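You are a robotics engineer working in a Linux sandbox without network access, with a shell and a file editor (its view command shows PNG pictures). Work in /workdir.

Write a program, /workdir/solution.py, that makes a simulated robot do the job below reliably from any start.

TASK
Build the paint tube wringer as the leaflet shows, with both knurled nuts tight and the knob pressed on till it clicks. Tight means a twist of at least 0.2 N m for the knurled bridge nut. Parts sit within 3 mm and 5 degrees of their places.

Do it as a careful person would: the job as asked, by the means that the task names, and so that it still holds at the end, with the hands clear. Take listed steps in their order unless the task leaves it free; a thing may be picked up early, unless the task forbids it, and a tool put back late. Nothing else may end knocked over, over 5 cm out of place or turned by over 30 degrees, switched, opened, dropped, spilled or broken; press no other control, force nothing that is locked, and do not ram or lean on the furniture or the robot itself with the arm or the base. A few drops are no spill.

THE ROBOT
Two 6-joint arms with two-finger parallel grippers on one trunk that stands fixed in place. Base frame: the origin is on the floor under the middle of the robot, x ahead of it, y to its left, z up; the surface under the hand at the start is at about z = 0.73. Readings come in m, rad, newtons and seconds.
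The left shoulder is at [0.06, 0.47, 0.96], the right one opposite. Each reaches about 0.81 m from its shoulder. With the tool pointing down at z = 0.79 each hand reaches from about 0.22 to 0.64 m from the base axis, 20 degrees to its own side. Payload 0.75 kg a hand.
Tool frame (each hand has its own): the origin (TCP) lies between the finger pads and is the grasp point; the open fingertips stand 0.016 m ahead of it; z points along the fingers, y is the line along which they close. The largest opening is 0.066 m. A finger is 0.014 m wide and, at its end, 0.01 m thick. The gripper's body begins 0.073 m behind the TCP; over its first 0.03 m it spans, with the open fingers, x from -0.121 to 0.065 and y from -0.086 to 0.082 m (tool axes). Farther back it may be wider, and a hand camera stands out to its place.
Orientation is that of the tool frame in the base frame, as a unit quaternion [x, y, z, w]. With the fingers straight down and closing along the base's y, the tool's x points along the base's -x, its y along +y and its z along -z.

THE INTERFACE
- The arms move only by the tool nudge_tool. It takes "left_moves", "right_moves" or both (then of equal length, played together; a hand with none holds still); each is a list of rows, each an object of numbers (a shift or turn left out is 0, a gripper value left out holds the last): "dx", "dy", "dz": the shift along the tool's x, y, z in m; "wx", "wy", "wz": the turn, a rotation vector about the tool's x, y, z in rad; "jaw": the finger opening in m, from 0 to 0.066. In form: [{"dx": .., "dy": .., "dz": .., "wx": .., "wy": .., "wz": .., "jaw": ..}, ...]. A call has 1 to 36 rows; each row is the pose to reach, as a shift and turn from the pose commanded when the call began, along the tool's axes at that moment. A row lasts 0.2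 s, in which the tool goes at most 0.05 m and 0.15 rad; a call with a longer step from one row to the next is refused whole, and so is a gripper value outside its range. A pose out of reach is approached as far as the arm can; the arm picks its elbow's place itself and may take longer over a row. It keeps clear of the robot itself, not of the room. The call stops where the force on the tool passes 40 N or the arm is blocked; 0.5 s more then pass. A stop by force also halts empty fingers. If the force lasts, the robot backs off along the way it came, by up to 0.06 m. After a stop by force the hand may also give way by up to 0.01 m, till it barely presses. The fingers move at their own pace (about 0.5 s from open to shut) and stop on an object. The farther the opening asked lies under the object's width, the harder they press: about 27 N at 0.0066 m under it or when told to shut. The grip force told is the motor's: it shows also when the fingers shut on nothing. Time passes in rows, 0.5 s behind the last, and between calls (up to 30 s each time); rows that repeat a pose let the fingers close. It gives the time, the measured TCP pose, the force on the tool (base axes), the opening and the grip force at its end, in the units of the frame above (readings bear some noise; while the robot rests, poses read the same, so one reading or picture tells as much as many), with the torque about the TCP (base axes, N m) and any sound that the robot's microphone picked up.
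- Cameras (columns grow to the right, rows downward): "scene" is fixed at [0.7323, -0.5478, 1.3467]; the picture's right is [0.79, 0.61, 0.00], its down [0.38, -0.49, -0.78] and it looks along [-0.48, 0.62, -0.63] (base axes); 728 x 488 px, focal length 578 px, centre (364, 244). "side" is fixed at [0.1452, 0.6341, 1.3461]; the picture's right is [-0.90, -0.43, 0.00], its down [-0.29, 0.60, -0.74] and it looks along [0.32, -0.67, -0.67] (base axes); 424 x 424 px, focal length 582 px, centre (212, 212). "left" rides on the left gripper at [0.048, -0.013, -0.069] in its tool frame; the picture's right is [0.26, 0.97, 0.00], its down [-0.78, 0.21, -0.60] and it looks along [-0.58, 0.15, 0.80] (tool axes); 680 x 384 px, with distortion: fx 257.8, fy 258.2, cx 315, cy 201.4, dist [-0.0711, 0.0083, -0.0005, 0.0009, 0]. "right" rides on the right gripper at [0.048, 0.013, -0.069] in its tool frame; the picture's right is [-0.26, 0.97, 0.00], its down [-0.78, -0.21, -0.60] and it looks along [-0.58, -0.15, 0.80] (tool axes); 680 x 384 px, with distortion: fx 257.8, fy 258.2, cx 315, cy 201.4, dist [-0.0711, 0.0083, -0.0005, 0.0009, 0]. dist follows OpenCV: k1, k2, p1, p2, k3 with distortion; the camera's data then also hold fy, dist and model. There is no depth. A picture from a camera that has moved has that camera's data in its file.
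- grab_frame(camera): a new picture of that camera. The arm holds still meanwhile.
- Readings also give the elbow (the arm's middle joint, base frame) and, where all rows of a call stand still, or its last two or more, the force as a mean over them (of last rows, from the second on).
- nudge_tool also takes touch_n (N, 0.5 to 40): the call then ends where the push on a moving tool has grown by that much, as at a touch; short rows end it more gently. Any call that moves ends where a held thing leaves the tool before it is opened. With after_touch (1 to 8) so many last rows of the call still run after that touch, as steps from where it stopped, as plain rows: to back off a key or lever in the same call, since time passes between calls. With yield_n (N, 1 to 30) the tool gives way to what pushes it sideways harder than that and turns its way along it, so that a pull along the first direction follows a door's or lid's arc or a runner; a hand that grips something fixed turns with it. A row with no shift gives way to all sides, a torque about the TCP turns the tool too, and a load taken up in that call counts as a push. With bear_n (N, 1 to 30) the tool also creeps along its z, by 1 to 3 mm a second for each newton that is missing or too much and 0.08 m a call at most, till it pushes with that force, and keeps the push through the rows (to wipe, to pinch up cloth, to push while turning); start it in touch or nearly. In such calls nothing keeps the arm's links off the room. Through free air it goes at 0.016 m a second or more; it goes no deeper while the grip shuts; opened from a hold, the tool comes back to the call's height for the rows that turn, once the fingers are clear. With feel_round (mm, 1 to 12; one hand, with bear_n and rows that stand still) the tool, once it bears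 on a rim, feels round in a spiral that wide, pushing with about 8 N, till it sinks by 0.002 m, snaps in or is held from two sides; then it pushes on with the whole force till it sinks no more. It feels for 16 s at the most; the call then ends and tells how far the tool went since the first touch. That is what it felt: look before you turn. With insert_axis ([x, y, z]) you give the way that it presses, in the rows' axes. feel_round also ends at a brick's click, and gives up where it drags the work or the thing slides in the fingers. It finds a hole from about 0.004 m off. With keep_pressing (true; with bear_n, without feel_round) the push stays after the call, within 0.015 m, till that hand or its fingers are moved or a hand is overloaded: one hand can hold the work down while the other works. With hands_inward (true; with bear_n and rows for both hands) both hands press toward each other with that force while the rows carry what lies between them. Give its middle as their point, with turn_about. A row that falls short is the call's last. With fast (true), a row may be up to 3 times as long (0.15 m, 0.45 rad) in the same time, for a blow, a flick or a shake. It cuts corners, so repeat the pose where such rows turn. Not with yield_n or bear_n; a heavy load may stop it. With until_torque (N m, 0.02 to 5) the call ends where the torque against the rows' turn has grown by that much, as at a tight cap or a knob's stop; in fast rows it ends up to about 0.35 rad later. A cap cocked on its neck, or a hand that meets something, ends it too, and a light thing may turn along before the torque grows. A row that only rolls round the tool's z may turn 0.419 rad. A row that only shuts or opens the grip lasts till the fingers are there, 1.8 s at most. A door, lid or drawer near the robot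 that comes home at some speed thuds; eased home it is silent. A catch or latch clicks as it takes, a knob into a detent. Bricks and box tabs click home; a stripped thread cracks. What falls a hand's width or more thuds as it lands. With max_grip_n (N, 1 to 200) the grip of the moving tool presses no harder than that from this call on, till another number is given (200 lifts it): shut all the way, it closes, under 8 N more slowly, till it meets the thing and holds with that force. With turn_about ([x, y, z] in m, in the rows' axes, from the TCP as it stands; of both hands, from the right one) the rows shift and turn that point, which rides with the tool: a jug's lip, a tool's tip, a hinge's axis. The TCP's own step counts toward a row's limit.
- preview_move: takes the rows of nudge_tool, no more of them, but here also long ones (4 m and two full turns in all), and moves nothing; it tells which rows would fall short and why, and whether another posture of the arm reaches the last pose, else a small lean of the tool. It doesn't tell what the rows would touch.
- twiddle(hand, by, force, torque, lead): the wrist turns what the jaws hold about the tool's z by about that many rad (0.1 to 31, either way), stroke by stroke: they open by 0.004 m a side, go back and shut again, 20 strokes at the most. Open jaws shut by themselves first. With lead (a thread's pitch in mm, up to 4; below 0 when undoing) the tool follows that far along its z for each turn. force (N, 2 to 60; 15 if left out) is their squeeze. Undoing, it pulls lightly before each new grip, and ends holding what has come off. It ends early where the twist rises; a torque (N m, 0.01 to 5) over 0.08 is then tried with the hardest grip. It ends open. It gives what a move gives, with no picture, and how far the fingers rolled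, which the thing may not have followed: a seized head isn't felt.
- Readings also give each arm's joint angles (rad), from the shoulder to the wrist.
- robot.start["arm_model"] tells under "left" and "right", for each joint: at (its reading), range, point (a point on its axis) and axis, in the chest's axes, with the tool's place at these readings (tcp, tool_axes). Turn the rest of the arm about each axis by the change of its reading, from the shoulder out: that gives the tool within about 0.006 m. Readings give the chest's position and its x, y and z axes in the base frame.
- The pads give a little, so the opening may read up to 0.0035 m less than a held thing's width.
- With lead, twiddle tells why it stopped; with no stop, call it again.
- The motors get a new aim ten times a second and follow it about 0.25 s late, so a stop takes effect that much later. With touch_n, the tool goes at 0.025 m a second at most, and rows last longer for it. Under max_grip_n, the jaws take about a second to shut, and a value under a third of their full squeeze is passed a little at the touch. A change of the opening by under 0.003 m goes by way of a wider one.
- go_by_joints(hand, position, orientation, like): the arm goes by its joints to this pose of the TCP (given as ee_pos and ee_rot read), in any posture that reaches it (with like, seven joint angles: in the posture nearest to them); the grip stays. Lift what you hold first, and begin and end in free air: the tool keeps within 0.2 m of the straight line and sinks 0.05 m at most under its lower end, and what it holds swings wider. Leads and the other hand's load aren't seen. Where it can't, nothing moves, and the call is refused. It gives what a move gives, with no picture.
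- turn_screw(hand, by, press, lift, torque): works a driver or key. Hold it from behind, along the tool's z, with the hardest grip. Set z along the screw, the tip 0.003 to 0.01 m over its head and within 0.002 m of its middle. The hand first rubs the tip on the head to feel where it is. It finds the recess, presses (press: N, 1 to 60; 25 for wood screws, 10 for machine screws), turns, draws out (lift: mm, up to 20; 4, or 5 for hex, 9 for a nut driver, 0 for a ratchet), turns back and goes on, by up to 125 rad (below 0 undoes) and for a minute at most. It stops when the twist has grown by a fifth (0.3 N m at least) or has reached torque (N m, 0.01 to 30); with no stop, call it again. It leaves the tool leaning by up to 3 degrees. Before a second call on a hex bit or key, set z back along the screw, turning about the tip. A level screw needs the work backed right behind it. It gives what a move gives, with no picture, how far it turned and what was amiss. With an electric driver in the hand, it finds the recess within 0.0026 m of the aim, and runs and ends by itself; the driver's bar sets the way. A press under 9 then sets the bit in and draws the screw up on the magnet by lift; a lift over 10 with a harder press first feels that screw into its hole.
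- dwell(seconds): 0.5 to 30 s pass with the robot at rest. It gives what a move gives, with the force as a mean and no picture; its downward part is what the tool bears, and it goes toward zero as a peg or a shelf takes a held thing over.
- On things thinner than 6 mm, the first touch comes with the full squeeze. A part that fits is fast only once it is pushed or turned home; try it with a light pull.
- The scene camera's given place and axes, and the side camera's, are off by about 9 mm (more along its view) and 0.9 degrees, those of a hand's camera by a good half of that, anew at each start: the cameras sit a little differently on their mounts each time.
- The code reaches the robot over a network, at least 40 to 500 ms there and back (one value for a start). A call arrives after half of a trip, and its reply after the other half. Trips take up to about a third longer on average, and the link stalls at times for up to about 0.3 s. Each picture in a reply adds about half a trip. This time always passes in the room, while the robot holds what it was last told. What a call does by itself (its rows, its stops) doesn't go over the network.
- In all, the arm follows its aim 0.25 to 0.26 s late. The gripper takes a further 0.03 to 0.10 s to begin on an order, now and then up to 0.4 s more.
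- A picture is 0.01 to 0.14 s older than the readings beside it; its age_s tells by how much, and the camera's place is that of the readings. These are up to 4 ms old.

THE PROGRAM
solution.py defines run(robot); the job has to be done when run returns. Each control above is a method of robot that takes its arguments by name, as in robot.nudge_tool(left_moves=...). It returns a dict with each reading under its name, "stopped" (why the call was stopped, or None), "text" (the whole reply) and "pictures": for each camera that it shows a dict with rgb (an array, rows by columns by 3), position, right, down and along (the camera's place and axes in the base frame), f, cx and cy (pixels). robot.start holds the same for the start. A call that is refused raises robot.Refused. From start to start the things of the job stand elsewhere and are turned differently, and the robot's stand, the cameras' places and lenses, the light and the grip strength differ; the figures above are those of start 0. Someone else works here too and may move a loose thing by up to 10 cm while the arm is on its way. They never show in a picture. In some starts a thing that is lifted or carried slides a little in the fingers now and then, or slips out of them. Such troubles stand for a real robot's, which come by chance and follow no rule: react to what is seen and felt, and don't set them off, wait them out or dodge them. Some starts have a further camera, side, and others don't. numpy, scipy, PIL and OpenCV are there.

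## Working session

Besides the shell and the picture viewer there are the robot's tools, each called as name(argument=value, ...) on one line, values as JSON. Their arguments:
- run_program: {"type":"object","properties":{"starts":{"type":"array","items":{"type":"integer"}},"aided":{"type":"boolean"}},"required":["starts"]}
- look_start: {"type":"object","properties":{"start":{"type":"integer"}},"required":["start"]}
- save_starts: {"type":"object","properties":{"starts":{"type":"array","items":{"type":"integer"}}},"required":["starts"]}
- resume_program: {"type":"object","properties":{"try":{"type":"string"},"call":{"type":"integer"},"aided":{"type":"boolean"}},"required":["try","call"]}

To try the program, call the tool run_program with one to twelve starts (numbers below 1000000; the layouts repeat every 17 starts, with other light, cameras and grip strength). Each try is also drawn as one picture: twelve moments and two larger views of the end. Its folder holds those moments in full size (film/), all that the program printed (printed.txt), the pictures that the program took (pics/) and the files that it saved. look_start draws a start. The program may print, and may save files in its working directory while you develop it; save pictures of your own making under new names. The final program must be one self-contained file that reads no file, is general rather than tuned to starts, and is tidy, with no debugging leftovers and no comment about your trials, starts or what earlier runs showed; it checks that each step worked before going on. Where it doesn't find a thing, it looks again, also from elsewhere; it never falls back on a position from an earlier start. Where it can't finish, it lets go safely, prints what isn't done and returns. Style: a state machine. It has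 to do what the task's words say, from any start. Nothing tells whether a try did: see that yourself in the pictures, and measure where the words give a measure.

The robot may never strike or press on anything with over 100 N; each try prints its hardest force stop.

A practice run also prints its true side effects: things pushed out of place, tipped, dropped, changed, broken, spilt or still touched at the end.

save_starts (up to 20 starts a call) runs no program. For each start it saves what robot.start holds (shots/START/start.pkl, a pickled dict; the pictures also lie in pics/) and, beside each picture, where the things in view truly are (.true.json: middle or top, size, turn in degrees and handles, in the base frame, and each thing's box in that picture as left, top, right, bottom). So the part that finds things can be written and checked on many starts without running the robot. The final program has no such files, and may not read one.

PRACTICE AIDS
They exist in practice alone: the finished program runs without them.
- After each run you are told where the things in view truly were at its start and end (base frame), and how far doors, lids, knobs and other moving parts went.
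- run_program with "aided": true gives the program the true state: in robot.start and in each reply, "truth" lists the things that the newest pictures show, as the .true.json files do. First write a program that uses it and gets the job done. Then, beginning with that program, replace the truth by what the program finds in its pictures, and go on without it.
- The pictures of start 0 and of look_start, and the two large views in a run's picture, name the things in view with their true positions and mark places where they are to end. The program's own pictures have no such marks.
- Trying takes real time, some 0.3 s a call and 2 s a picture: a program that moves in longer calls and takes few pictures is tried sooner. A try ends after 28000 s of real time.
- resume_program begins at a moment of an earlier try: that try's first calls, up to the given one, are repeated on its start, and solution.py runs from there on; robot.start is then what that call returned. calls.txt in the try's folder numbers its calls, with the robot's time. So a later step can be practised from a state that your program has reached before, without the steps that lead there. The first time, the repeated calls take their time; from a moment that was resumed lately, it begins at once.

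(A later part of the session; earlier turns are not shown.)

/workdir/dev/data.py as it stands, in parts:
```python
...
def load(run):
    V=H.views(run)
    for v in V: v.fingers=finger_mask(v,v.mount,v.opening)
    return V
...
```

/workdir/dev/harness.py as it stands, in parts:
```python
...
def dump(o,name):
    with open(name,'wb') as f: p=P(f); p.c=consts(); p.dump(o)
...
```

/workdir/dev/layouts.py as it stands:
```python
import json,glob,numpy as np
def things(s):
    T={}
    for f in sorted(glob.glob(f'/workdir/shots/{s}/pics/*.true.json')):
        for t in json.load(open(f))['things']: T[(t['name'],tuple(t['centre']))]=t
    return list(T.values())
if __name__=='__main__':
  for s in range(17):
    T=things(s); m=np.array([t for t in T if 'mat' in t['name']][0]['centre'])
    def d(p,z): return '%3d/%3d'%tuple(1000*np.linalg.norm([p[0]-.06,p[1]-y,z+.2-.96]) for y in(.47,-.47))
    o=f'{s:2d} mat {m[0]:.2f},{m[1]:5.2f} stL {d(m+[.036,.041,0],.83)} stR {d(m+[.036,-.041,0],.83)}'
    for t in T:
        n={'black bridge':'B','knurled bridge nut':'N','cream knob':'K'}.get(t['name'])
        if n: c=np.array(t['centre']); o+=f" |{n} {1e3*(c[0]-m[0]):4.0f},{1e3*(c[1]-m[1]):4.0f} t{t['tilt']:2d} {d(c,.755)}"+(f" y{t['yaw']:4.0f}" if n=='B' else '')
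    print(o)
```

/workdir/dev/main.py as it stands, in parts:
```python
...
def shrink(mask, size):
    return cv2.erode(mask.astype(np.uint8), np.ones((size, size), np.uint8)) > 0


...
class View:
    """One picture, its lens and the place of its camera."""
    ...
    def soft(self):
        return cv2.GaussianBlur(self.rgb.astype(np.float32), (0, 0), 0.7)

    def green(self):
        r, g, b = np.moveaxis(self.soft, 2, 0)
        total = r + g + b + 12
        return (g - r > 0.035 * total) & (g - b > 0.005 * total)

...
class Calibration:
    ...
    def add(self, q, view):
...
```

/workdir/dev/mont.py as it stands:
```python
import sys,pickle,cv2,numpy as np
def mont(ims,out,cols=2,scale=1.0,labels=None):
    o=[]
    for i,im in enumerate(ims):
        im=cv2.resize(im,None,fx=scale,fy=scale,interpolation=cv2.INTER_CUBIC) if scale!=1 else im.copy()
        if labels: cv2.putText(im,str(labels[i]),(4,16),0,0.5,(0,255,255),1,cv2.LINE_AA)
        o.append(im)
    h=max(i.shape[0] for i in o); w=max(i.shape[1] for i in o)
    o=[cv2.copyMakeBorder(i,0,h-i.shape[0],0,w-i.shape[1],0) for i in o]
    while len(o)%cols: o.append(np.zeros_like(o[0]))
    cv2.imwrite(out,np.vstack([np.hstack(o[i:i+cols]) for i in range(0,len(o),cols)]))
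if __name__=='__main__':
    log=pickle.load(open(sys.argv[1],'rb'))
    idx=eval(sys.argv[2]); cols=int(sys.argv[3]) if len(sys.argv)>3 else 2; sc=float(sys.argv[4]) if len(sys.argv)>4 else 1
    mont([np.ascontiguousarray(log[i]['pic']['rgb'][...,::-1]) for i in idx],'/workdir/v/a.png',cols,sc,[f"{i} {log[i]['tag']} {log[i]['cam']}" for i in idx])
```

View /workdir/v/a.png

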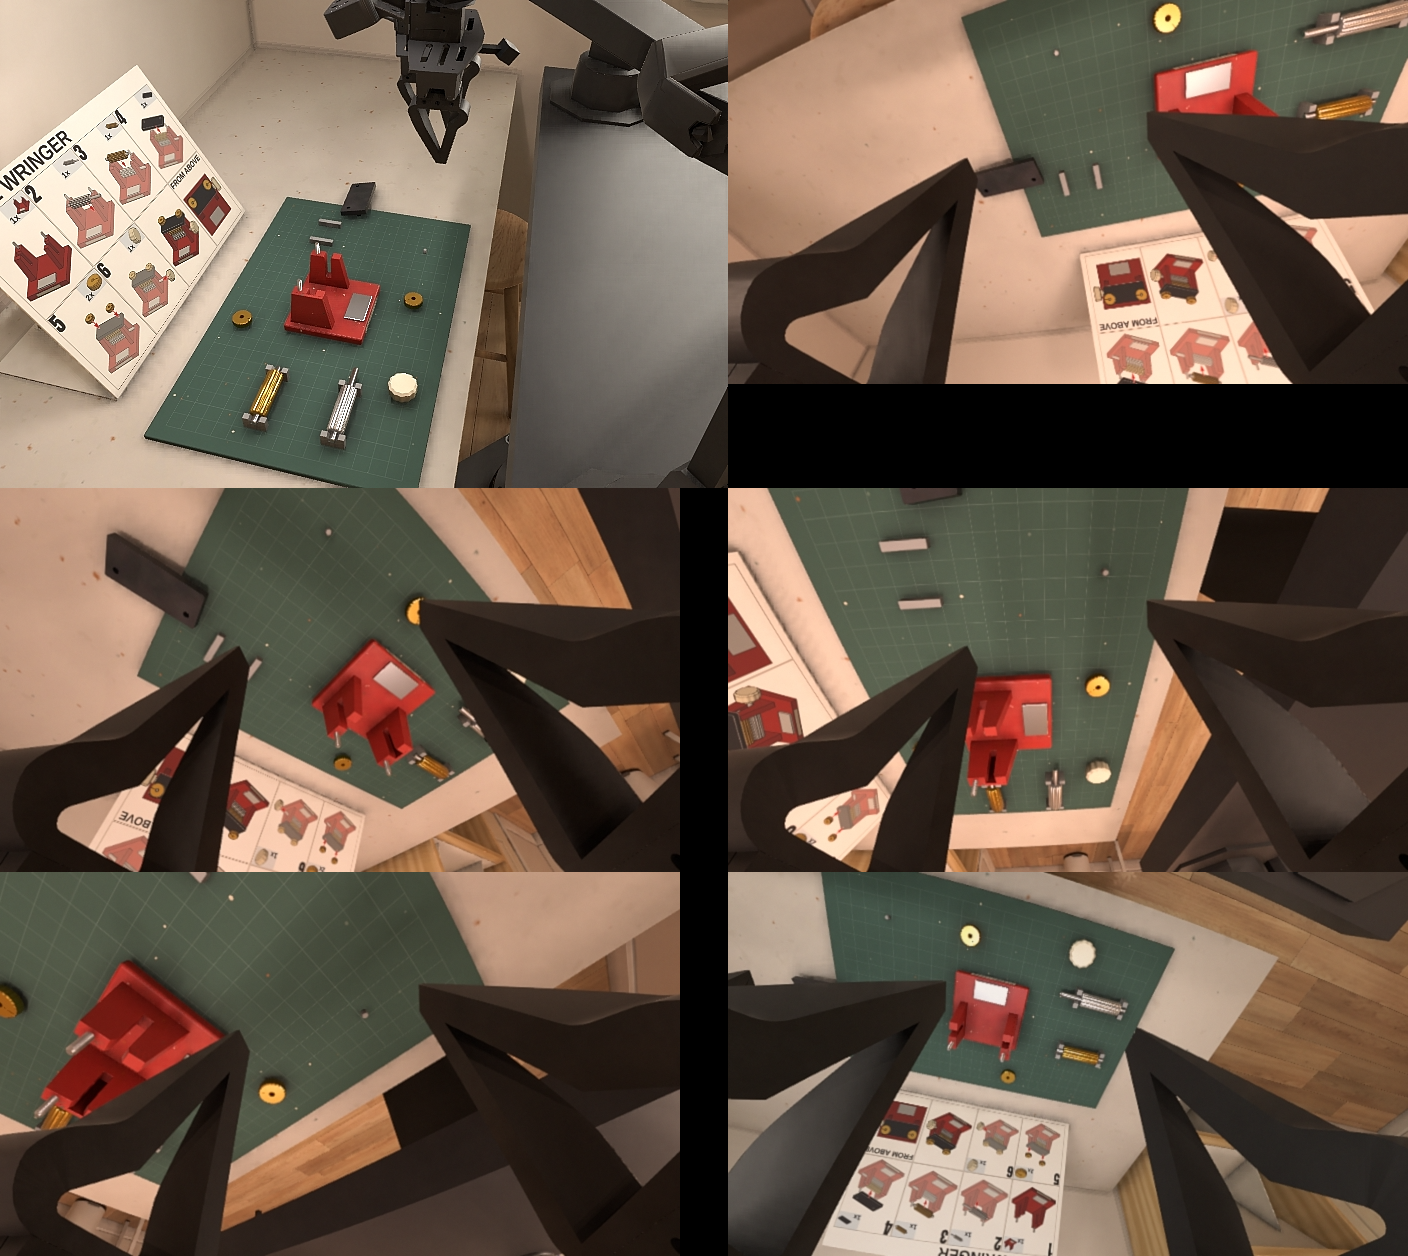

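```bash
cd /workdir; ls shots | tr '\n' ' '; cat dev/fromp.py; cat > /tmp/c.py <<'E'
import numpy as np, cv2
from PIL import Image
for n,boxes in [('000_right',[(300,60,380,130),(100,100,200,150)]),('009_right',[(250,60,330,150),(0,0,20,30)]),('000_left',[(130,20,200,80),(20,20,60,60)]),('000_scene',[(200,370,230,420),(50,420,100,470)])]:
    im=np.asarray(Image.open(f'runs/056_start186/pics/{n}.png').convert('RGB')).astype(float)
    for b in boxes:
        c=np.median(im[b[1]:b[3],b[0]:b[2]].reshape(-1,3),0); t=c.sum()+12
        print(n,c,(c[1]-c[0])/t,(c[1]-c[2])/t)
E
python3 /tmp/c.py; grep -n "green()\|pale()\|mat_colour" src/*.py
```

```text
0 1 10 11 12 13 14 15 16 2 3 4 5 6 7 8 9 # views from the pictures of a plain run
from data import *
import json,main
def pview(run,name,mat,opening=0.027):
    d=json.load(open(f'/workdir/runs/{run}/pics/{name}.json')); d['rgb']=np.ascontiguousarray(cv2.imread(f'/workdir/runs/{run}/pics/{name}.png')[...,::-1])
    v=View(d); L,R=H.load('/workdir/dev/arms.pkl'); a=L if 'left' in name else R
    v.fingers=finger_mask(v,a.model.mount_guess,opening); v.mount=a.model.mount_guess
    v.guess=pose(None,-np.array([*mat,0.738]))@v.read
    GridFit(v).run(v.guess,True); g=v.green(); v.mat_colour=np.median(v.soft[g],0); return v
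000_right [85. 92. 74.] 0.026615969581749048 0.06844106463878327
000_right [212. 168. 140.] -0.08270676691729323 0.05263157894736842
009_right [84. 91. 74.] 0.02681992337164751 0.06513409961685823
009_right [237. 189. 160.] -0.0802675585284281 0.048494983277591976
000_left [68. 84. 72.] 0.06779661016949153 0.05084745762711865
000_left [189. 169. 150.] -0.038461538461538464 0.03653846153846154
000_scene [77. 95. 81.] 0.06792452830188679 0.052830188679245285
000_scene [208. 185. 163.] -0.040492957746478875 0.03873239436619718
src/20_camera.py:45:        self.mat_colour = None
src/20_camera.py:58:        rgb, green = self.soft, self.green()
src/20_camera.py:65:        r, g, b = np.moveaxis(np.log((colours + 4) / (self.mat_colour + 4)), -1, 0)
src/20_camera.py:112:        self.mat = view.green()
src/20_camera.py:252:        votes = sample(self.inner - 0.4 * view.pale().astype(np.float32), view.project(points))
src/20_camera.py:266:    marks = [view.green().astype(np.float32) - 0.5 * view.pale().astype(np.float32) for view in views]
src/30_arm.py:104:        self.mat_colours = []
src/30_arm.py:164:        if learn or not self.mat_colours:
src/30_arm.py:165:            green = view.green()
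src/30_arm.py:166:            self.mat_colours.append(np.median(view.soft[green], 0) if green.any() else [70, 90, 80])
src/30_arm.py:167:        view.mat_colour = np.median(self.mat_colours, 0)
```

```bash
cd /workdir; cat src/30_arm.py
```

```text
# ---------------------------------------------------------------------------------------------- arms

UPPER_ARM, ELBOW_OFFSET, FOREARM, HAND = 0.3059, 0.1959, 0.300, 0.1998
REACH, EASY_REACH = 0.592, 0.58
OPEN = 0.066
MOST_TRIM = np.array([0, 0, 0, 0.04, 0.025, 0.05])
ROW_KEYS = ("dx", "dy", "dz", "wx", "wy", "wz")


def forward(shoulder, q):
    """Tool pose for the angles of waist, shoulder, elbow, forearm roll, wrist bend and wrist roll."""
    waist = rot_z(q[0])
    forearm = waist @ rot_y(q[1] + q[2])
    tool = forearm @ rot_z(q[3]) @ rot_y(q[4]) @ rot_z(q[5])
    upper = waist @ rot_y(q[1] + ELBOW_OFFSET)[:, 2]
    return pose(tool, shoulder + upper * UPPER_ARM + forearm[:, 2] * FOREARM + tool[:, 2] * HAND)


def backward(shoulder, tool):
    """The joint angles for a tool pose, with the elbow up."""
    wrist = tool[:3, 3] - tool[:3, 2] * HAND - shoulder
    span = np.clip(norm(wrist), 0.05, UPPER_ARM + FOREARM - 1e-6)
    waist, slope = np.arctan2(wrist[1], wrist[0]), np.arctan2(np.hypot(wrist[0], wrist[1]), wrist[2])
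    upper = slope - np.arccos((UPPER_ARM ** 2 + span ** 2 - FOREARM ** 2) / (2 * UPPER_ARM * span)) - ELBOW_OFFSET
    fore = slope + np.arccos((FOREARM ** 2 + span ** 2 - UPPER_ARM ** 2) / (2 * FOREARM * span))
    rest = (rot_z(waist) @ rot_y(fore)).T @ tool[:3, :3]
    return np.array([waist, upper, fore - upper, np.arctan2(rest[1, 2], rest[0, 2]),
                     np.arccos(np.clip(rest[2, 2], -1, 1)), np.arctan2(rest[2, 1], -rest[2, 0])])


class Calibration:
    """Turns an arm's read joint angles into its true pose: joint zeros, the arm's foot, the camera's mount."""

    SPREAD = np.r_[0.02, 0.01, 0.01, 0.05, 0.04, 0.06, 0.03, 0.03, 0.005, 0.005, 0.005, 0.03, [0.006] * 3, [0.007] * 3]

    def __init__(self, shoulder, base, mount):
        self.shoulder, self.base_guess, self.mount_guess = shoulder, base, mount
        self.sightings = []
        self._set(np.zeros(18))

    def _set(self, values):
        self.values, self.zeros = values, values[:6]
        self.base = stepped(self.base_guess, values[6:12])
        self.mount = stepped(self.mount_guess, values[12:])

    def tool(self, q):
        return self.base @ forward(self.shoulder, q + self.zeros)

    def joints(self, tool):
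        return backward(self.shoulder, inverse(self.base) @ tool) - self.zeros

    def add(self, q, view):
        lever = np.eye(6)
        lever[:3, 3:] = np.cross(np.eye(3), view.place[:3, 2] * 0.085).T
        spread = lever @ np.linalg.inv(view.information) @ lever.T + np.diag(np.r_[[0.25 * MM] * 3, [0.0008] * 3] ** 2)
        self.sightings.append((q, view.place, np.linalg.cholesky(np.linalg.inv(spread)).T @ lever))

        def errors(values):
            self._set(values)
            misses = [weight @ gap(place, self.tool(q) @ self.mount) for q, place, weight in self.sightings]
            return np.concatenate(misses + [values / self.SPREAD])

        self._set(least_squares(errors, self.values, x_scale=self.SPREAD, loss="soft_l1", f_scale=3, max_nfev=8).x)


class Friction:
    """How far each joint trails its command: a sag, and a dead band against the way it moves."""

    def __init__(self):
        self.state = np.c_[[0, -18, -9, 0, 0, 0], [5.5, 14, 5.5, 2.5, 3, 3.5]] * 1e-3
        self.spread = np.array([np.diag([5e-3, 2.5e-3]) ** 2] * 6)

    def lag(self, ways):
        return self.state[:, 0] + ways * self.state[:, 1]

    def unsettle(self, amount):
        self.spread += np.diag([amount, amount / 3]) ** 2

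    def learn(self, ways, lags, noise):
        for j in np.nonzero(np.abs(ways) > 0.9)[0]:
            row = np.array([1, ways[j]])
            gain = self.spread[j] @ row / (row @ self.spread[j] @ row + noise ** 2)
            self.state[j] += gain * np.clip(lags[j] - row @ self.state[j], -0.012, 0.012)
            self.spread[j] -= np.outer(gain, row @ self.spread[j])
        self.state[:, 1] = np.clip(self.state[:, 1], 0.001, 0.03)


class Arm:
    """One arm with its camera. Poses given to it and taken from it are true ones, in the mat's frame."""

    def __init__(self, robot, side, mat, sounds):
        start = robot.start
        self.robot, self.side = robot, side
        self.outward = 1 if side == "left" else -1
        self.shoulder = np.array(start["chest position"]) + start["arm_model"][side]["point"][1]
        self.sounds = sounds
        self.note(start)
        self.command = self.read
        self.model = Calibration(self.shoulder, inverse(mat), inverse(self.read) @ View(start["pictures"][side]).read)
        self.friction = Friction()
        self.ways, self.trim = np.zeros((2, 6))
        self.aim = self.q
        self.touch_up = np.eye(4)
        self.mat_colours = []

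    def note(self, reply):
        self.read = pose(Rotation.from_quat(reply[self.side + "_ee_rot"]).as_matrix(), reply[self.side + "_ee_pos"])
        self.q = backward(self.shoulder, self.read)
        self.opening = reply[self.side + "_gripper_width"]
        self.torque = np.array(reply[self.side + "_ft_torque"])
        self.sounds += [line for line in reply.get("text", "").splitlines() if line.startswith("heard")]
        self.reply = reply
        return reply

    @property
    def tool(self):
        return self.touch_up @ self.model.tool(self.q)

    @property
    def root(self):
        return carry(self.model.base, self.shoulder)

    def joints(self, tool):
        return self.model.joints(inverse(self.touch_up) @ tool)

    def stretch(self, tool):
        return norm(tool[:3, 3] - tool[:3, 2] * HAND - self.root)

    def reaches(self, tool, limit=REACH, least_bend=0.3):
        if not 0.25 < self.stretch(tool) < limit:
            return False
        q = self.joints(tool)
        return q[1] < 1.195 and abs(q[3]) < 2.0 and least_bend < q[4] < 2.1 and abs(q[5]) < 2.95

    def pulled_in(self, tool):
        """The pose, moved toward the shoulder as far as it is out of reach."""
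        while self.stretch(tool) > REACH + 0.008:
            tool = shifted(tool, unit(self.root - tool[:3, 3] + tool[:3, 2] * HAND) * MM)
        return tool

    def way_through(self, goals):
        """The tool's poses on the way, and whether the wrist stays clear of its straight position."""
        route = np.array(self.route(self.q, goals, 0.012))
        smooth = route[:, 4].min() > min(0.25, self.q[4] - 0.02) and np.abs(route[:, 3]).max() < 2.3
        return [self.touch_up @ self.model.tool(q) for q in route], smooth

    def look(self, learn=False):
        """A picture from the hand camera, with the camera's true place."""
        view = View(self.robot.grab_frame(camera=self.side)["pictures"][self.side])
        view.fingers = finger_mask(view, self.model.mount, self.opening)
        guess = self.model.tool(self.q) @ self.model.mount
        fit = GridFit(view)
        if len(self.model.sightings) < 6 or not fit.run(guess, blind=False):
            fit.run(guess, blind=True)
            if len(self.model.sightings) >= 6 and norm(gap(view.place, guess)[:3]) > 8 * MM:
                view.place, view.located = guess, False
        if view.located and learn:
            self.model.add(self.q, view)
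        elif view.located:
            self.touch_up = view.place @ inverse(guess)
        else:
            view.place = self.touch_up @ guess
        view.tool = view.place @ inverse(self.model.mount)
        if learn or not self.mat_colours:
            green = view.green()
            self.mat_colours.append(np.median(view.soft[green], 0) if green.any() else [70, 90, 80])
        view.mat_colour = np.median(self.mat_colours, 0)
        return view

    def _route(self, start, goal, speed):
        """Joint angles along a straight line of the tool; the wrist roll goes the way its range allows."""
        a, b = forward(self.shoulder, start), forward(self.shoulder, goal)
        tip = turn_of(swing(a[:3, 2], b[:3, 2]))
        spin = abs(goal[5] - start[5]) + abs(goal[0] - start[0]) + abs(goal[3] - start[3]) + norm(tip)
        count = max(norm(b[:3, 3] - a[:3, 3]) / speed, spin / min(0.12, speed * 8))
        shares = np.arange(1, int(count) + 2) / (int(count) + 1)
        if count > 4:
            shares = np.r_[shares[0] / 3, shares[:-1], 1 - shares[0] / 3, 1 - shares[0] / 9, 1]
        route = []
        for share in shares:
            q = backward(self.shoulder, pose(turn(tip * share) @ a[:3, :3], a[:3, 3] + share * (b - a)[:3, 3]))
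            q[5] = start[5] + share * (goal[5] - start[5])
            route.append(q)
        return route

    def route(self, start, goals, speed):
        route = [start]
        for goal in goals:
            route += self._route(route[-1], self.joints(goal), speed)
        return route

    def _send(self, commands):
        """Plays commanded poses, split where a step or a call would be too long."""
        poses, last = [], self.command
        for command in commands:
            step = gap(command, last)
            parts = int(max(norm(step[:3]) / 0.048, norm(step[3:]) / 0.145)) + 1
            poses += [stepped(last, step * (k + 1) / parts) for k in range(parts)]
            last = command
        while poses:
            batch, poses = poses[:36], poses[36:]
            local = [inverse(self.command) @ p for p in batch]
            rows = [dict(zip(ROW_KEYS, np.r_[p[:3, 3], turn_of(p[:3, :3])].tolist())) for p in local]
            reply = self.note(self.robot.nudge_tool(**{self.side + "_moves": rows}))
            if reply["stopped"] or "short by" in reply["text"]:
                self.command, self.aim = self.read, self.q
                raise Trouble(f"{reply['stopped'] or 'a pose was out of reach'}")
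            self.command = batch[-1]

    def follow(self, route, wait=1):
        """Plays joint angles, each joint led by its friction. The first row is where the arm is meant to be now."""
        commands, held = [], route[0].copy()
        for q in route[1:]:
            moving = np.abs(q - held) > 0.0006
            self.ways = np.where(moving, np.sign(q - held), self.ways)
            held = np.where(moving, q, held)
            commands.append(forward(self.shoulder, q + self.trim + self.friction.lag(self.ways)))
        self.aim = route[-1]
        self.friction.unsettle(0.0008 + 0.006 * min(np.abs(route[-1] - route[0])[:5].max(), 0.6))
        self._send(commands + commands[-1:] * wait)

    def move(self, *goals, speed=0.03, free=True, wait=1):
        """Goes straight from goal to goal. Not free: the tool may touch something, so nothing is learnt from its lag."""
        route = self.route(self.q if free else self.aim, goals, speed)
        self.trim = self.trim * (not free)
        self.follow(route, wait)
        if free:
            lags = backward(self.shoulder, self.command) - self.q
            self.friction.learn(self.ways, lags, 0.0015 + 0.12 * min(speed, np.abs(route[-1] - route[0]).max() / 3))

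    def swing_round(self, tools, first, last, wait=1):
        """Carries the tool through some of these closely spaced poses; joints that hardly take part rest in the middle of their play."""
        route = np.array([self.joints(tool) for tool in tools])
        still = np.ptp(route, axis=0) < 0.005
        route[:, still], self.ways[still] = route[:, still].mean(0), 0
        self.follow(route[first:last + 1], wait)

    def bend(self, points, misses, axis):
        """Shifts points that ride with the tool across an axis by the wrist alone, whose joints stick least."""
        now = carry(self.model.tool(self.q), points)
        slopes = np.array([(carry(self.model.tool(self.q + 1e-4 * e), points) - now) / 1e-4 for e in np.eye(6)[3:]])
        slopes = sideways(slopes, axis).reshape(3, -1)
        step = np.r_[0, 0, 0, np.linalg.solve(slopes @ slopes.T + 1e-4 * np.eye(3), slopes @ misses.ravel())]
        trim = np.clip(self.trim + step, -MOST_TRIM, MOST_TRIM)
        command = forward(self.shoulder, backward(self.shoulder, self.command) + trim - self.trim)
        self.trim = trim
        self._send([command] * 2)

    def wiggle(self, radius):
        """Circles the fingers twice by the wrist, to free a part that rests on an edge."""
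        middle, commands = backward(self.shoulder, self.command), []
        for angle, share in zip(np.arange(20) * np.pi / 4, np.interp(np.arange(20), (-1, 4, 14, 18), (0, 1, 1, 0))):
            roll, bend = share * radius / HAND * np.array([np.sin(angle) / np.sin(self.q[4]), np.cos(angle)])
            commands.append(forward(self.shoulder, middle + [0, 0, 0, roll, bend, -roll * np.cos(self.q[4])]))
        self._send(commands)

    def settle(self, goal, points, axis, within, along=np.inf, tries=6):
        """Corrects the pose till points that ride with the tool are where the goal puts them, across and along an axis."""
        for left in range(tries, -1, -1):
            misses = carry(goal, points) - carry(self.tool, points)
            level, aside = abs(misses.mean(0) @ axis) < along, norm(sideways(misses, axis)).max()
            LOG("  settle", misses.mean(0) * 1e3, aside * 1e3)
            if level and aside < within:
                return True
            if left and level and (aside < 3 * MM or along == np.inf):
                self.bend(points, sideways(misses, axis), axis)
            elif left:
                self.move(goal, speed=0.008)
        return False

    def relax(self):
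        """Takes away what push the arm has on the thing that it holds or touches."""
        self.ways, self.trim = np.zeros((2, 6))
        self.follow([self.q] * 2)

    def set_jaws(self, opening):
        self.note(self.robot.nudge_tool(**{self.side + "_moves": [{"jaw": float(opening)}] * 3}))

    def reset_command(self, goal=None):
        """Goes by the joints to a pose in free air, so that the commanded pose is known exactly again."""
        self.aim = self.q if goal is None else self.joints(goal)
        self.command = forward(self.shoulder, self.aim + self.friction.lag(0))
        self.ways, self.trim = np.zeros((2, 6))
        self.note(self.robot.go_by_joints(hand=self.side, position=self.command[:3, 3].tolist(),
                                          orientation=Rotation.from_matrix(self.command[:3, :3]).as_quat().tolist(),
                                          like=self.reply[self.side + "_joint angles"]))
```

save_starts(starts=[1000,1001,1002,1003,1004,1005,1006,1007,1008,1009,1010,1011,1012,1013,1014,1015,1016,1017,1018,1019])

```text
shots/1000: start.pkl, pics/000_scene.true.json, pics/000_right.true.json, pics/000_left.true.json, pics/000_side.true.json
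shots/1001: start.pkl, pics/000_scene.true.json, pics/000_right.true.json, pics/000_left.true.json, pics/000_side.true.json
shots/1002: start.pkl, pics/000_scene.true.json, pics/000_right.true.json, pics/000_left.true.json, pics/000_side.true.json
shots/1003: start.pkl, pics/000_scene.true.json, pics/000_right.true.json, pics/000_left.true.json, pics/000_side.true.json
shots/1004: start.pkl, pics/000_scene.true.json, pics/000_right.true.json, pics/000_left.true.json, pics/000_side.true.json
shots/1005: start.pkl, pics/000_scene.true.json, pics/000_right.true.json, pics/000_left.true.json, pics/000_side.true.json
shots/1006: start.pkl, pics/000_scene.true.json, pics/000_right.true.json, pics/000_left.true.json, pics/000_side.true.json
shots/1007: start.pkl, pics/000_scene.true.json, pics/000_right.true.json, pics/000_left.true.json, pics/000_side.true.json
shots/1008: start.pkl, pics/000_scene.true.json, pics/000_right.true.json, pics/000_left.true.json, pics/000_side.true.json
shots/1009: start.pkl, pics/000_scene.true.json, pics/000_right.true.json, pics/000_left.true.json, pics/000_side.true.json
shots/1010: start.pkl, pics/000_scene.true.json, pics/000_right.true.json, pics/000_left.true.json, pics/000_side.true.json
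shots/1011: start.pkl, pics/000_scene.true.json, pics/000_right.true.json, pics/000_left.true.json, pics/000_side.true.json
shots/1012: start.pkl, pics/000_scene.true.json, pics/000_right.true.json, pics/000_left.true.json, pics/000_side.true.json
shots/1013: start.pkl, pics/000_scene.true.json, pics/000_right.true.json, pics/000_left.true.json, pics/000_side.true.json
shots/1014: start.pkl, pics/000_scene.true.json, pics/000_right.true.json, pics/000_left.true.json, pics/000_side.true.json
shots/1015: start.pkl, pics/000_scene.true.json, pics/000_right.true.json, pics/000_left.true.json, pics/000_side.true.json
shots/1016: start.pkl, pics/000_scene.true.json, pics/000_right.true.json, pics/000_left.true.json, pics/000_side.true.json
shots/1017: start.pkl, pics/000_scene.true.json, pics/000_right.true.json, pics/000_left.true.json, pics/000_side.true.json
shots/1018: start.pkl, pics/000_scene.true.json, pics/000_right.true.json, pics/000_left.true.json, pics/000_side.true.json
shots/1019: start.pkl, pics/000_scene.true.json, pics/000_right.true.json, pics/000_left.true.json, pics/000_side.true.json
```

save_starts(starts=[1020,1021,1022,1023,1024,1025,1026,1027,1028,1029,1030,1031,1032,1033,1034,1035,1036,1037,1038,1039])

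```text
shots/1020: start.pkl, pics/000_scene.true.json, pics/000_right.true.json, pics/000_left.true.json, pics/000_side.true.json
shots/1021: start.pkl, pics/000_scene.true.json, pics/000_right.true.json, pics/000_left.true.json, pics/000_side.true.json
shots/1022: start.pkl, pics/000_scene.true.json, pics/000_right.true.json, pics/000_left.true.json, pics/000_side.true.json
shots/1023: start.pkl, pics/000_scene.true.json, pics/000_right.true.json, pics/000_left.true.json, pics/000_side.true.json
shots/1024: start.pkl, pics/000_scene.true.json, pics/000_right.true.json, pics/000_left.true.json, pics/000_side.true.json
shots/1025: start.pkl, pics/000_scene.true.json, pics/000_right.true.json, pics/000_left.true.json, pics/000_side.true.json
shots/1026: start.pkl, pics/000_scene.true.json, pics/000_right.true.json, pics/000_left.true.json, pics/000_side.true.json
shots/1027: start.pkl, pics/000_scene.true.json, pics/000_right.true.json, pics/000_left.true.json, pics/000_side.true.json
shots/1028: start.pkl, pics/000_scene.true.json, pics/000_right.true.json, pics/000_left.true.json, pics/000_side.true.json
shots/1029: start.pkl, pics/000_scene.true.json, pics/000_right.true.json, pics/000_left.true.json, pics/000_side.true.json
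shots/1030: start.pkl, pics/000_scene.true.json, pics/000_right.true.json, pics/000_left.true.json, pics/000_side.true.json
shots/1031: start.pkl, pics/000_scene.true.json, pics/000_right.true.json, pics/000_left.true.json, pics/000_side.true.json
shots/1032: start.pkl, pics/000_scene.true.json, pics/000_right.true.json, pics/000_left.true.json, pics/000_side.true.json
shots/1033: start.pkl, pics/000_scene.true.json, pics/000_right.true.json, pics/000_left.true.json, pics/000_side.true.json
shots/1034: start.pkl, pics/000_scene.true.json, pics/000_right.true.json, pics/000_left.true.json, pics/000_side.true.json
shots/1035: start.pkl, pics/000_scene.true.json, pics/000_right.true.json, pics/000_left.true.json, pics/000_side.true.json
shots/1036: start.pkl, pics/000_scene.true.json, pics/000_right.true.json, pics/000_left.true.json, pics/000_side.true.json
shots/1037: start.pkl, pics/000_scene.true.json, pics/000_right.true.json, pics/000_left.true.json, pics/000_side.true.json
shots/1038: start.pkl, pics/000_scene.true.json, pics/000_right.true.json, pics/000_left.true.json, pics/000_side.true.json
shots/1039: start.pkl, pics/000_scene.true.json, pics/000_right.true.json, pics/000_left.true.json, pics/000_side.true.json
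```

```bash
cd /workdir; cat dev/data.py | head -60; cat shots/1000/pics/000_scene.true.json | head -c 1500; echo; grep -n "def finger_mask" -A22 src/*.py; ls runs | sed 's/.*_start//' | sort -u | wc -l
```

```text
import sys; sys.path.insert(0,'/workdir/dev')
from exp import *
from mont import mont
import layouts,glob
def load(run):
    V=H.views(run)
    for v in V: v.fingers=finger_mask(v,v.mount,v.opening)
    return V
def true_things(s):
    T=layouts.things(s%17); m=np.array([t for t in T if 'mat' in t['name']][0]['centre']); m[2]=0.738
    return [(t['name'],np.array(t['centre'])-m,t) for t in T]
def overlay(v,items,size=(340,260),zoom=None,centre=None,draw=True,gamma=0.7):
    sh,pl=items[0]; px=v.project(carry(pl,sh.corners)); c=(px.min(0)+px.max(0))/2 if centre is None else v.project(np.array(centre))
    z=zoom or min(6,0.85*min(np.array(size)/(px.max(0)-px.min(0))))
    M=np.array([[z,0,size[0]/2-z*c[0]],[0,z,size[1]/2-z*c[1]]])
    im=cv2.warpAffine((255*(v.rgb[...,::-1]/255)**gamma).astype(np.uint8),M,size,flags=cv2.INTER_CUBIC)
    for k,(sh,pl) in enumerate(items if draw else []):
        P,T,o=sh.edges(pl,v,items[:k]+items[k+1:])
        for p,oo in zip(v.project(P)@M[:,:2].T+M[:,2],o): cv2.circle(im,tuple((p*8).round().astype(int)),6,(255,255,0) if oo else (0,255,0),-1,cv2.LINE_AA,3)
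    return im
def refine(build,P,groups,free,iters=6,spread=None,span=4):
    """groups: [[pose, views, others]]; refines the named params together with the poses"""
    P=dict(P)
    for it in range(iters):
        sh=build(**P); V0=sh.corners
        # barycentric weights of samples
        W=np.zeros((len(sh.points),len(V0)))
        for i,(p,t) in enumerate(zip(sh.points,sh.tangents)):
            on=np.nonzero(norm(np.cross(V0-p,t))<2e-7)[0]; s=(V0[on]-p)@t
            if (s<0).any() and (s>0).any():
                a=on[s<0][s[s<0].argmax()]; b=on[s>0][s[s>0].argmin()]; sa,sb=s[s<0].max(),s[s>0].min(); W[i,a]=sb/(sb-sa); W[i,b]=-sa/(sb-sa)
        hole=W.sum(1)==0; D=[]
        for k in free:
            s2=build(**{**P,k:P[k]+0.01}); d=W@(s2.corners-V0)/0.01
            if hole.any(): d[hole]=(s2.points[-hole.sum():]-sh.points[hole])/0.01
            D.append(d)
        D=np.array(D); N=np.eye(len(free))/1.5**2; g=np.zeros(len(free)); sc=[]
        for G in groups:
            sp=G[3] if len(G)>3 else spread
            G[0],s=fit(sh,G[0],G[1],sp,G[2],spans=(span,3)); sc.append(s); pl=G[0]; A=[];b=[];w=[]
            for v in G[1]:
                pts,tan,_=sh.edges(pl,v,G[2])
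                if not len(pts): continue
                idx=np.array([norm(sh.points-p).argmin() for p in carry(inverse(pl),pts)])
                px,ac,off,st=edge_peaks(v,pts,tan,span)
                sl=np.stack([((v.project(pts+1e-5*e)-px)*ac).sum(1) for e in np.eye(3)],1)/1e-5
                width=1.6 if it<iters//2 else 0.9
                be=st*np.exp(-(off/width)**2/2); be/=be.sum(1,keepdims=True)+0.15
                A.append(np.c_[np.einsum('kij,ij->ik',D[:,idx]@pl[:3,:3].T,sl),sl,np.cross(pts-pl[:3,3],sl)]); b.append((be*off).sum(1)); w.append(be.sum(1))
            A,b,w=map(np.concatenate,(A,b,w)); n=len(free); Hh=A.T@(A*w[:,None]); gg=A.T@b
            Hp=Hh[n:,n:]+np.diag(1/np.array(sp)**2); K=Hh[:n,n:]@np.linalg.inv(Hp)
            N+=Hh[:n,:n]-K@Hh[n:,:n]; g+=gg[:n]-K@gg[n:]
        d=np.linalg.solve(N,g)
        for k,x in zip(free,d): P[k]=round(P[k]+1.3*x,3)
    print('scores',np.array(sc)); print({k:(round(float(P[k]),2),round(float(s),2)) for k,s in zip(free,np.sqrt(np.diag(np.linalg.inv(N))))})
    return P
{"time_s": 0.0, "things": [{"name": "steel drive roller", "centre": [0.379, 0.193, 0.753], "size": [0.022, 0.022, 0.112], "yaw": 0.0, "tilt": 90, "foot_top_z": [0.74, 0.766], "box": [312, 353, 349, 439]}, {"name": "brass roller", "centre": [0.479, 0.205, 0.753], "size": [0.022, 0.022, 0.089], "yaw": 0.0, "tilt": 90, "foot_top_z": [0.74, 0.766], "box": [228, 352, 266, 419]}, {"name": "black bridge", "centre": [0.392, -0.233, 0.742], "size": [0.104, 0.046, 0.017], "yaw": -126.0, "tilt": 14, "foot_top_z": [0.723, 0.76], "box": [367, 157, 433, 190]}, {"name": "knurled bridge nut", "centre": [0.542, 0.128, 0.745], "size": [0.027, 0.027, 0.014], "yaw": 9.0, "tilt": 0, "foot_top_z": [0.738, 0.752], "box": [213, 316, 237, 337]}, {"name": "knurled bridge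 nut", "centre": [0.56, 0.065, 0.745], "size": [0.027, 0.027, 0.014], "yaw": -9.0, "tilt": 0, "foot_top_z": [0.738, 0.752], "box": [220, 278, 242, 298]}, {"name": "cream knob", "centre": [0.298, -0.117, 0.749], "size": [0.04, 0.04, 0.023], "yaw": -80.0, "tilt": 0, "foot_top_z": [0.738, 0.761], "box": [434, 216, 460, 239]}, {"name": "wringer frame", "centre": [0.442, 0.03, 0.784], "size": [0.116, 0.115, 0.093], "yaw": -90.0, "tilt": 0, "foot_top_z": [0.738, 0.831], "box": [268, 214, 374, 327]}, {"name": "wringer work mat", "centre": [0.44, 0.03, 0.743], "size": [0.52, 0.34, 0.027], "yaw": -90.0, "tilt": 0, "foot_top_z": [0.73, 0.757], "box": [114, 159, 475, 488]}, {"name": "wringer leaflet", "centre": [0.733, -0.071, 0.863], "size": [0.
src/25_shapes.py:32:def finger_mask(view, mount, opening):
src/25_shapes.py-33-    mask = np.zeros((view.height, view.width), np.uint8)
src/25_shapes.py-34-    for side in (-1, 1):
src/25_shapes.py-35-        sections = finger(opening, side)
src/25_shapes.py-36-        for near, far in zip(sections, sections[1:]):
src/25_shapes.py-37-            points = np.linspace(near, far, 8).reshape(-1, 3)
src/25_shapes.py-38-            points = points[unit(points - mount[:3, 3]) @ mount[:3, 2] > 0.2]
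src/25_shapes.py-39-            if len(points) > 2:
src/25_shapes.py-40-                cv2.fillConvexPoly(mask, cv2.convexHull(view.project(points, mount).round().astype(np.int32)), 1)
src/25_shapes.py-41-    return grow(mask, 5)
src/25_shapes.py-42-
src/25_shapes.py-43-
src/25_shapes.py-44-class Shape:
src/25_shapes.py-45-    """A rigid thing as a union of convex bodies (corner points in mm), with points along its edges."""
src/25_shapes.py-46-
src/25_shapes.py-47-    def __init__(self, bodies, holes=(), step=2.0):
src/25_shapes.py-48-        self.bodies = [np.asarray(body, float) * MM for body in bodies]
src/25_shapes.py-49-        self.planes, rows = [], []
src/25_shapes.py-50-        for body in self.bodies:
src/25_shapes.py-51-            hull = ConvexHull(body)
src/25_shapes.py-52-            self.planes.append(np.unique(hull.equations.round(6), axis=0))
src/25_shapes.py-53-            for i, j in ((i, j) for i, beside in enumerate(hull.neighbors) for j in beside if i < j):
src/25_shapes.py-54-                one, other = hull.equations[[i, j], :3]
116
```

```bash
cd /workdir/dev; cat > /tmp/cast.py <<'E'
import json,glob,os,pickle
from data import *
import layouts
rows=[];seen=set()
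dirs=[(int(d.split('start')[-1]),d) for d in sorted(glob.glob('/workdir/runs/*_start*'))]+[(int(os.path.basename(d)),d) for d in glob.glob('/workdir/shots/*')]
for s,d in dirs:
    if s in seen or not os.path.exists(d+'/pics/000_scene.png'): continue
    seen.add(s)
    T=layouts.things(s%17); m=np.array([t for t in T if 'mat' in t['name']][0]['centre']); m[2]=0.738
    for cam in('scene','side','left','right'):
        f=f'{d}/pics/000_{cam}'
        if not os.path.exists(f+'.png'): continue
        p=json.load(open(f+'.json')); p['rgb']=np.ascontiguousarray(cv2.imread(f+'.png')[...,::-1]); v=View(p)
        r,g,b=np.moveaxis(v.soft,2,0); tot=r+g+b+12
        gr=(g-r)/tot; gb=(g-b)/tot
        top=np.percentile(gr,97)
        msk=shrink((gr>top-0.03)&(tot>90),5)
        c=np.median(v.soft[msk],0) if msk.any() else np.zeros(3)
        rows.append((s,cam,top,np.median(gr[msk]),np.median(gb[msk]),msk.mean(),c.sum(),v.green().mean(),d))
pickle.dump(rows,open('/tmp/cast.pkl','wb'))
A=np.array([r[2:8] for r in rows]); print(len(seen),len(rows))
for cam in('scene','side','left','right'):
    a=A[[r[1]==cam for r in rows]]
    print(cam,len(a)); print(np.nanpercentile(a,[0,1,5,50,95,99,100],axis=0).round(3))
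for k in (1,2):
  for i in list(np.argsort(A[:,k])[:8])+list(np.argsort(A[:,k])[-5:]): print(rows[i][:2],A[i].round(3))
  print()
E
PYTHONPATH=.:$PYTHONPATH python3 /tmp/cast.py 2>&1 | tail -70
```

```text
144 576
scene 144
[[  0.1   0.1   0.    0.  155.1   0. ]
 [  0.1   0.1   0.    0.  185.8   0. ]
 [  0.1   0.1   0.    0.  196.7   0.1]
 [  0.1   0.1   0.    0.1 236.3   0.1]
 [  0.1   0.1   0.1   0.1 280.9   0.2]
 [  0.1   0.1   0.1   0.2 292.8   0.2]
 [  0.1   0.1   0.1   0.2 302.5   0.2]]
side 144
[[  0.   -0.    0.    0.  192.7   0. ]
 [  0.    0.    0.    0.  196.5   0. ]
 [  0.1   0.1   0.    0.  205.1   0. ]
 [  0.1   0.1   0.    0.1 232.2   0.1]
 [  0.1   0.1   0.1   0.2 268.5   0.2]
 [  0.1   0.1   0.1   0.2 287.8   0.2]
 [  0.1   0.1   0.1   0.2 312.9   0.3]]
left 144
[[ -0.   -0.    0.    0.1 184.    0. ]
 [  0.    0.    0.    0.1 189.5   0. ]
 [  0.1   0.1   0.    0.1 199.4   0.1]
 [  0.1   0.1   0.    0.2 238.8   0.2]
 [  0.1   0.1   0.1   0.2 284.6   0.2]
 [  0.1   0.1   0.1   0.2 310.6   0.3]
 [  0.1   0.1   0.1   0.2 738.    0.3]]
right 144
[[ -0.   -0.    0.    0.  186.4   0. ]
 [  0.   -0.    0.    0.1 190.    0. ]
 [  0.1   0.1   0.    0.1 207.1   0.1]
 [  0.1   0.1   0.    0.1 248.6   0.2]
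 [  0.1   0.1   0.1   0.2 307.9   0.2]
 [  0.1   0.1   0.1   0.3 392.    0.3]
 [  0.1   0.1   0.1   0.7 450.5   0.3]]
(155, 'left') [ -0.   -0.    0.    0.2 310.    0. ]
(147, 'right') [ -0.   -0.    0.    0.4 442.5   0. ]
(1014, 'right') [ -0.   -0.    0.    0.7 450.5   0. ]
(1, 'side') [  0.   -0.    0.    0.1 225.1   0. ]
(128, 'left') [  0.   -0.    0.    0.1 738.    0. ]
(186, 'right') [  0.    0.    0.1   0.2 253.4   0. ]
(1019, 'side') [  0.    0.    0.1   0.  259.9   0. ]
(71, 'side') [  0.1   0.    0.1   0.1 235.7   0.1]
(197, 'side') [  0.1   0.1   0.    0.1 221.9   0.1]
(179, 'scene') [  0.1   0.1   0.    0.1 232.2   0.1]
(149, 'right') [  0.1   0.1   0.    0.2 273.    0.2]
(117, 'scene') [  0.1   0.1   0.    0.1 239.6   0.1]
(1038, 'right') [  0.1   0.1   0.    0.2 220.7   0.2]

(96, 'scene') [  0.1   0.1   0.    0.1 265.2   0.1]
(1011, 'side') [  0.1   0.1   0.    0.1 199.7   0.1]
(117, 'scene') [  0.1   0.1   0.    0.1 239.6   0.1]
(105, 'right') [  0.1   0.1   0.    0.1 248.1   0.2]
(197, 'side') [  0.1   0.1   0.    0.1 221.9   0.1]
(76, 'left') [  0.1   0.1   0.    0.1 230.5   0.1]
(143, 'right') [  0.1   0.1   0.    0.2 273.1   0.2]
(1038, 'right') [  0.1   0.1   0.    0.2 220.7   0.2]
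(178, 'right') [  0.1   0.1   0.1   0.1 230.8   0.2]
(182, 'right') [  0.1   0.1   0.1   0.2 234.9   0.2]
(140, 'side') [  0.1   0.1   0.1   0.1 248.3   0.1]
(116, 'left') [  0.1   0.1   0.1   0.2 200.2   0.2]
(186, 'right') [  0.    0.    0.1   0.2 253.4   0. ]
```

```bash
cd /workdir/dev; cat > /tmp/c2.py <<'E'
import pickle,numpy as np,cv2
np.set_printoptions(precision=3,suppress=True,linewidth=150)
rows=pickle.load(open('/tmp/cast.pkl','rb'));A=np.array([r[2:8] for r in rows])
print(np.percentile(A[:,1],[0,1,2,5,25,50,75,95,99,100]));print(np.percentile(A[:,2],[0,1,2,5,25,50,75,95,99,100]))
idx=list(np.argsort(A[:,1])[:9])+list(np.argsort(A[:,1])[-3:])
ims=[]
for i in idx:
    print(rows[i][:2],A[i]); im=cv2.imread(f'{rows[i][-1]}/pics/000_{rows[i][1]}.png'); ims.append(cv2.resize(im,(453,256)))
cv2.imwrite('/workdir/v/a.png',np.vstack([np.hstack(ims[k:k+3]) for k in range(0,12,3)]))
E
python3 /tmp/c2.py
```

```text
[-0.038  0.04   0.053  0.058  0.068  0.075  0.082  0.092  0.1    0.128]
[0.006 0.015 0.017 0.021 0.033 0.041 0.049 0.059 0.065 0.068]
(155, 'left') [ -0.027  -0.038   0.036   0.209 309.987   0.018]
(147, 'right') [ -0.017  -0.036   0.035   0.381 442.461   0.022]
(1014, 'right') [ -0.016  -0.03    0.023   0.69  450.516   0.009]
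(1, 'side') [  0.01   -0.013   0.018   0.095 225.065   0.027]
(128, 'left') [  0.     -0.      0.034   0.088 737.965   0.014]
(186, 'right') [  0.028   0.025   0.068   0.18  253.434   0.   ]
(1019, 'side') [  0.043   0.044   0.059   0.042 259.916   0.049]
(71, 'side') [  0.052   0.049   0.055   0.116 235.735   0.135]
(3, 'left') [  0.053   0.05    0.057   0.112 234.077   0.123]
(149, 'right') [  0.109   0.106   0.018   0.162 273.      0.184]
(117, 'scene') [  0.11    0.108   0.013   0.113 239.606   0.13 ]
(1038, 'right') [  0.132   0.128   0.015   0.192 220.743   0.226]
```

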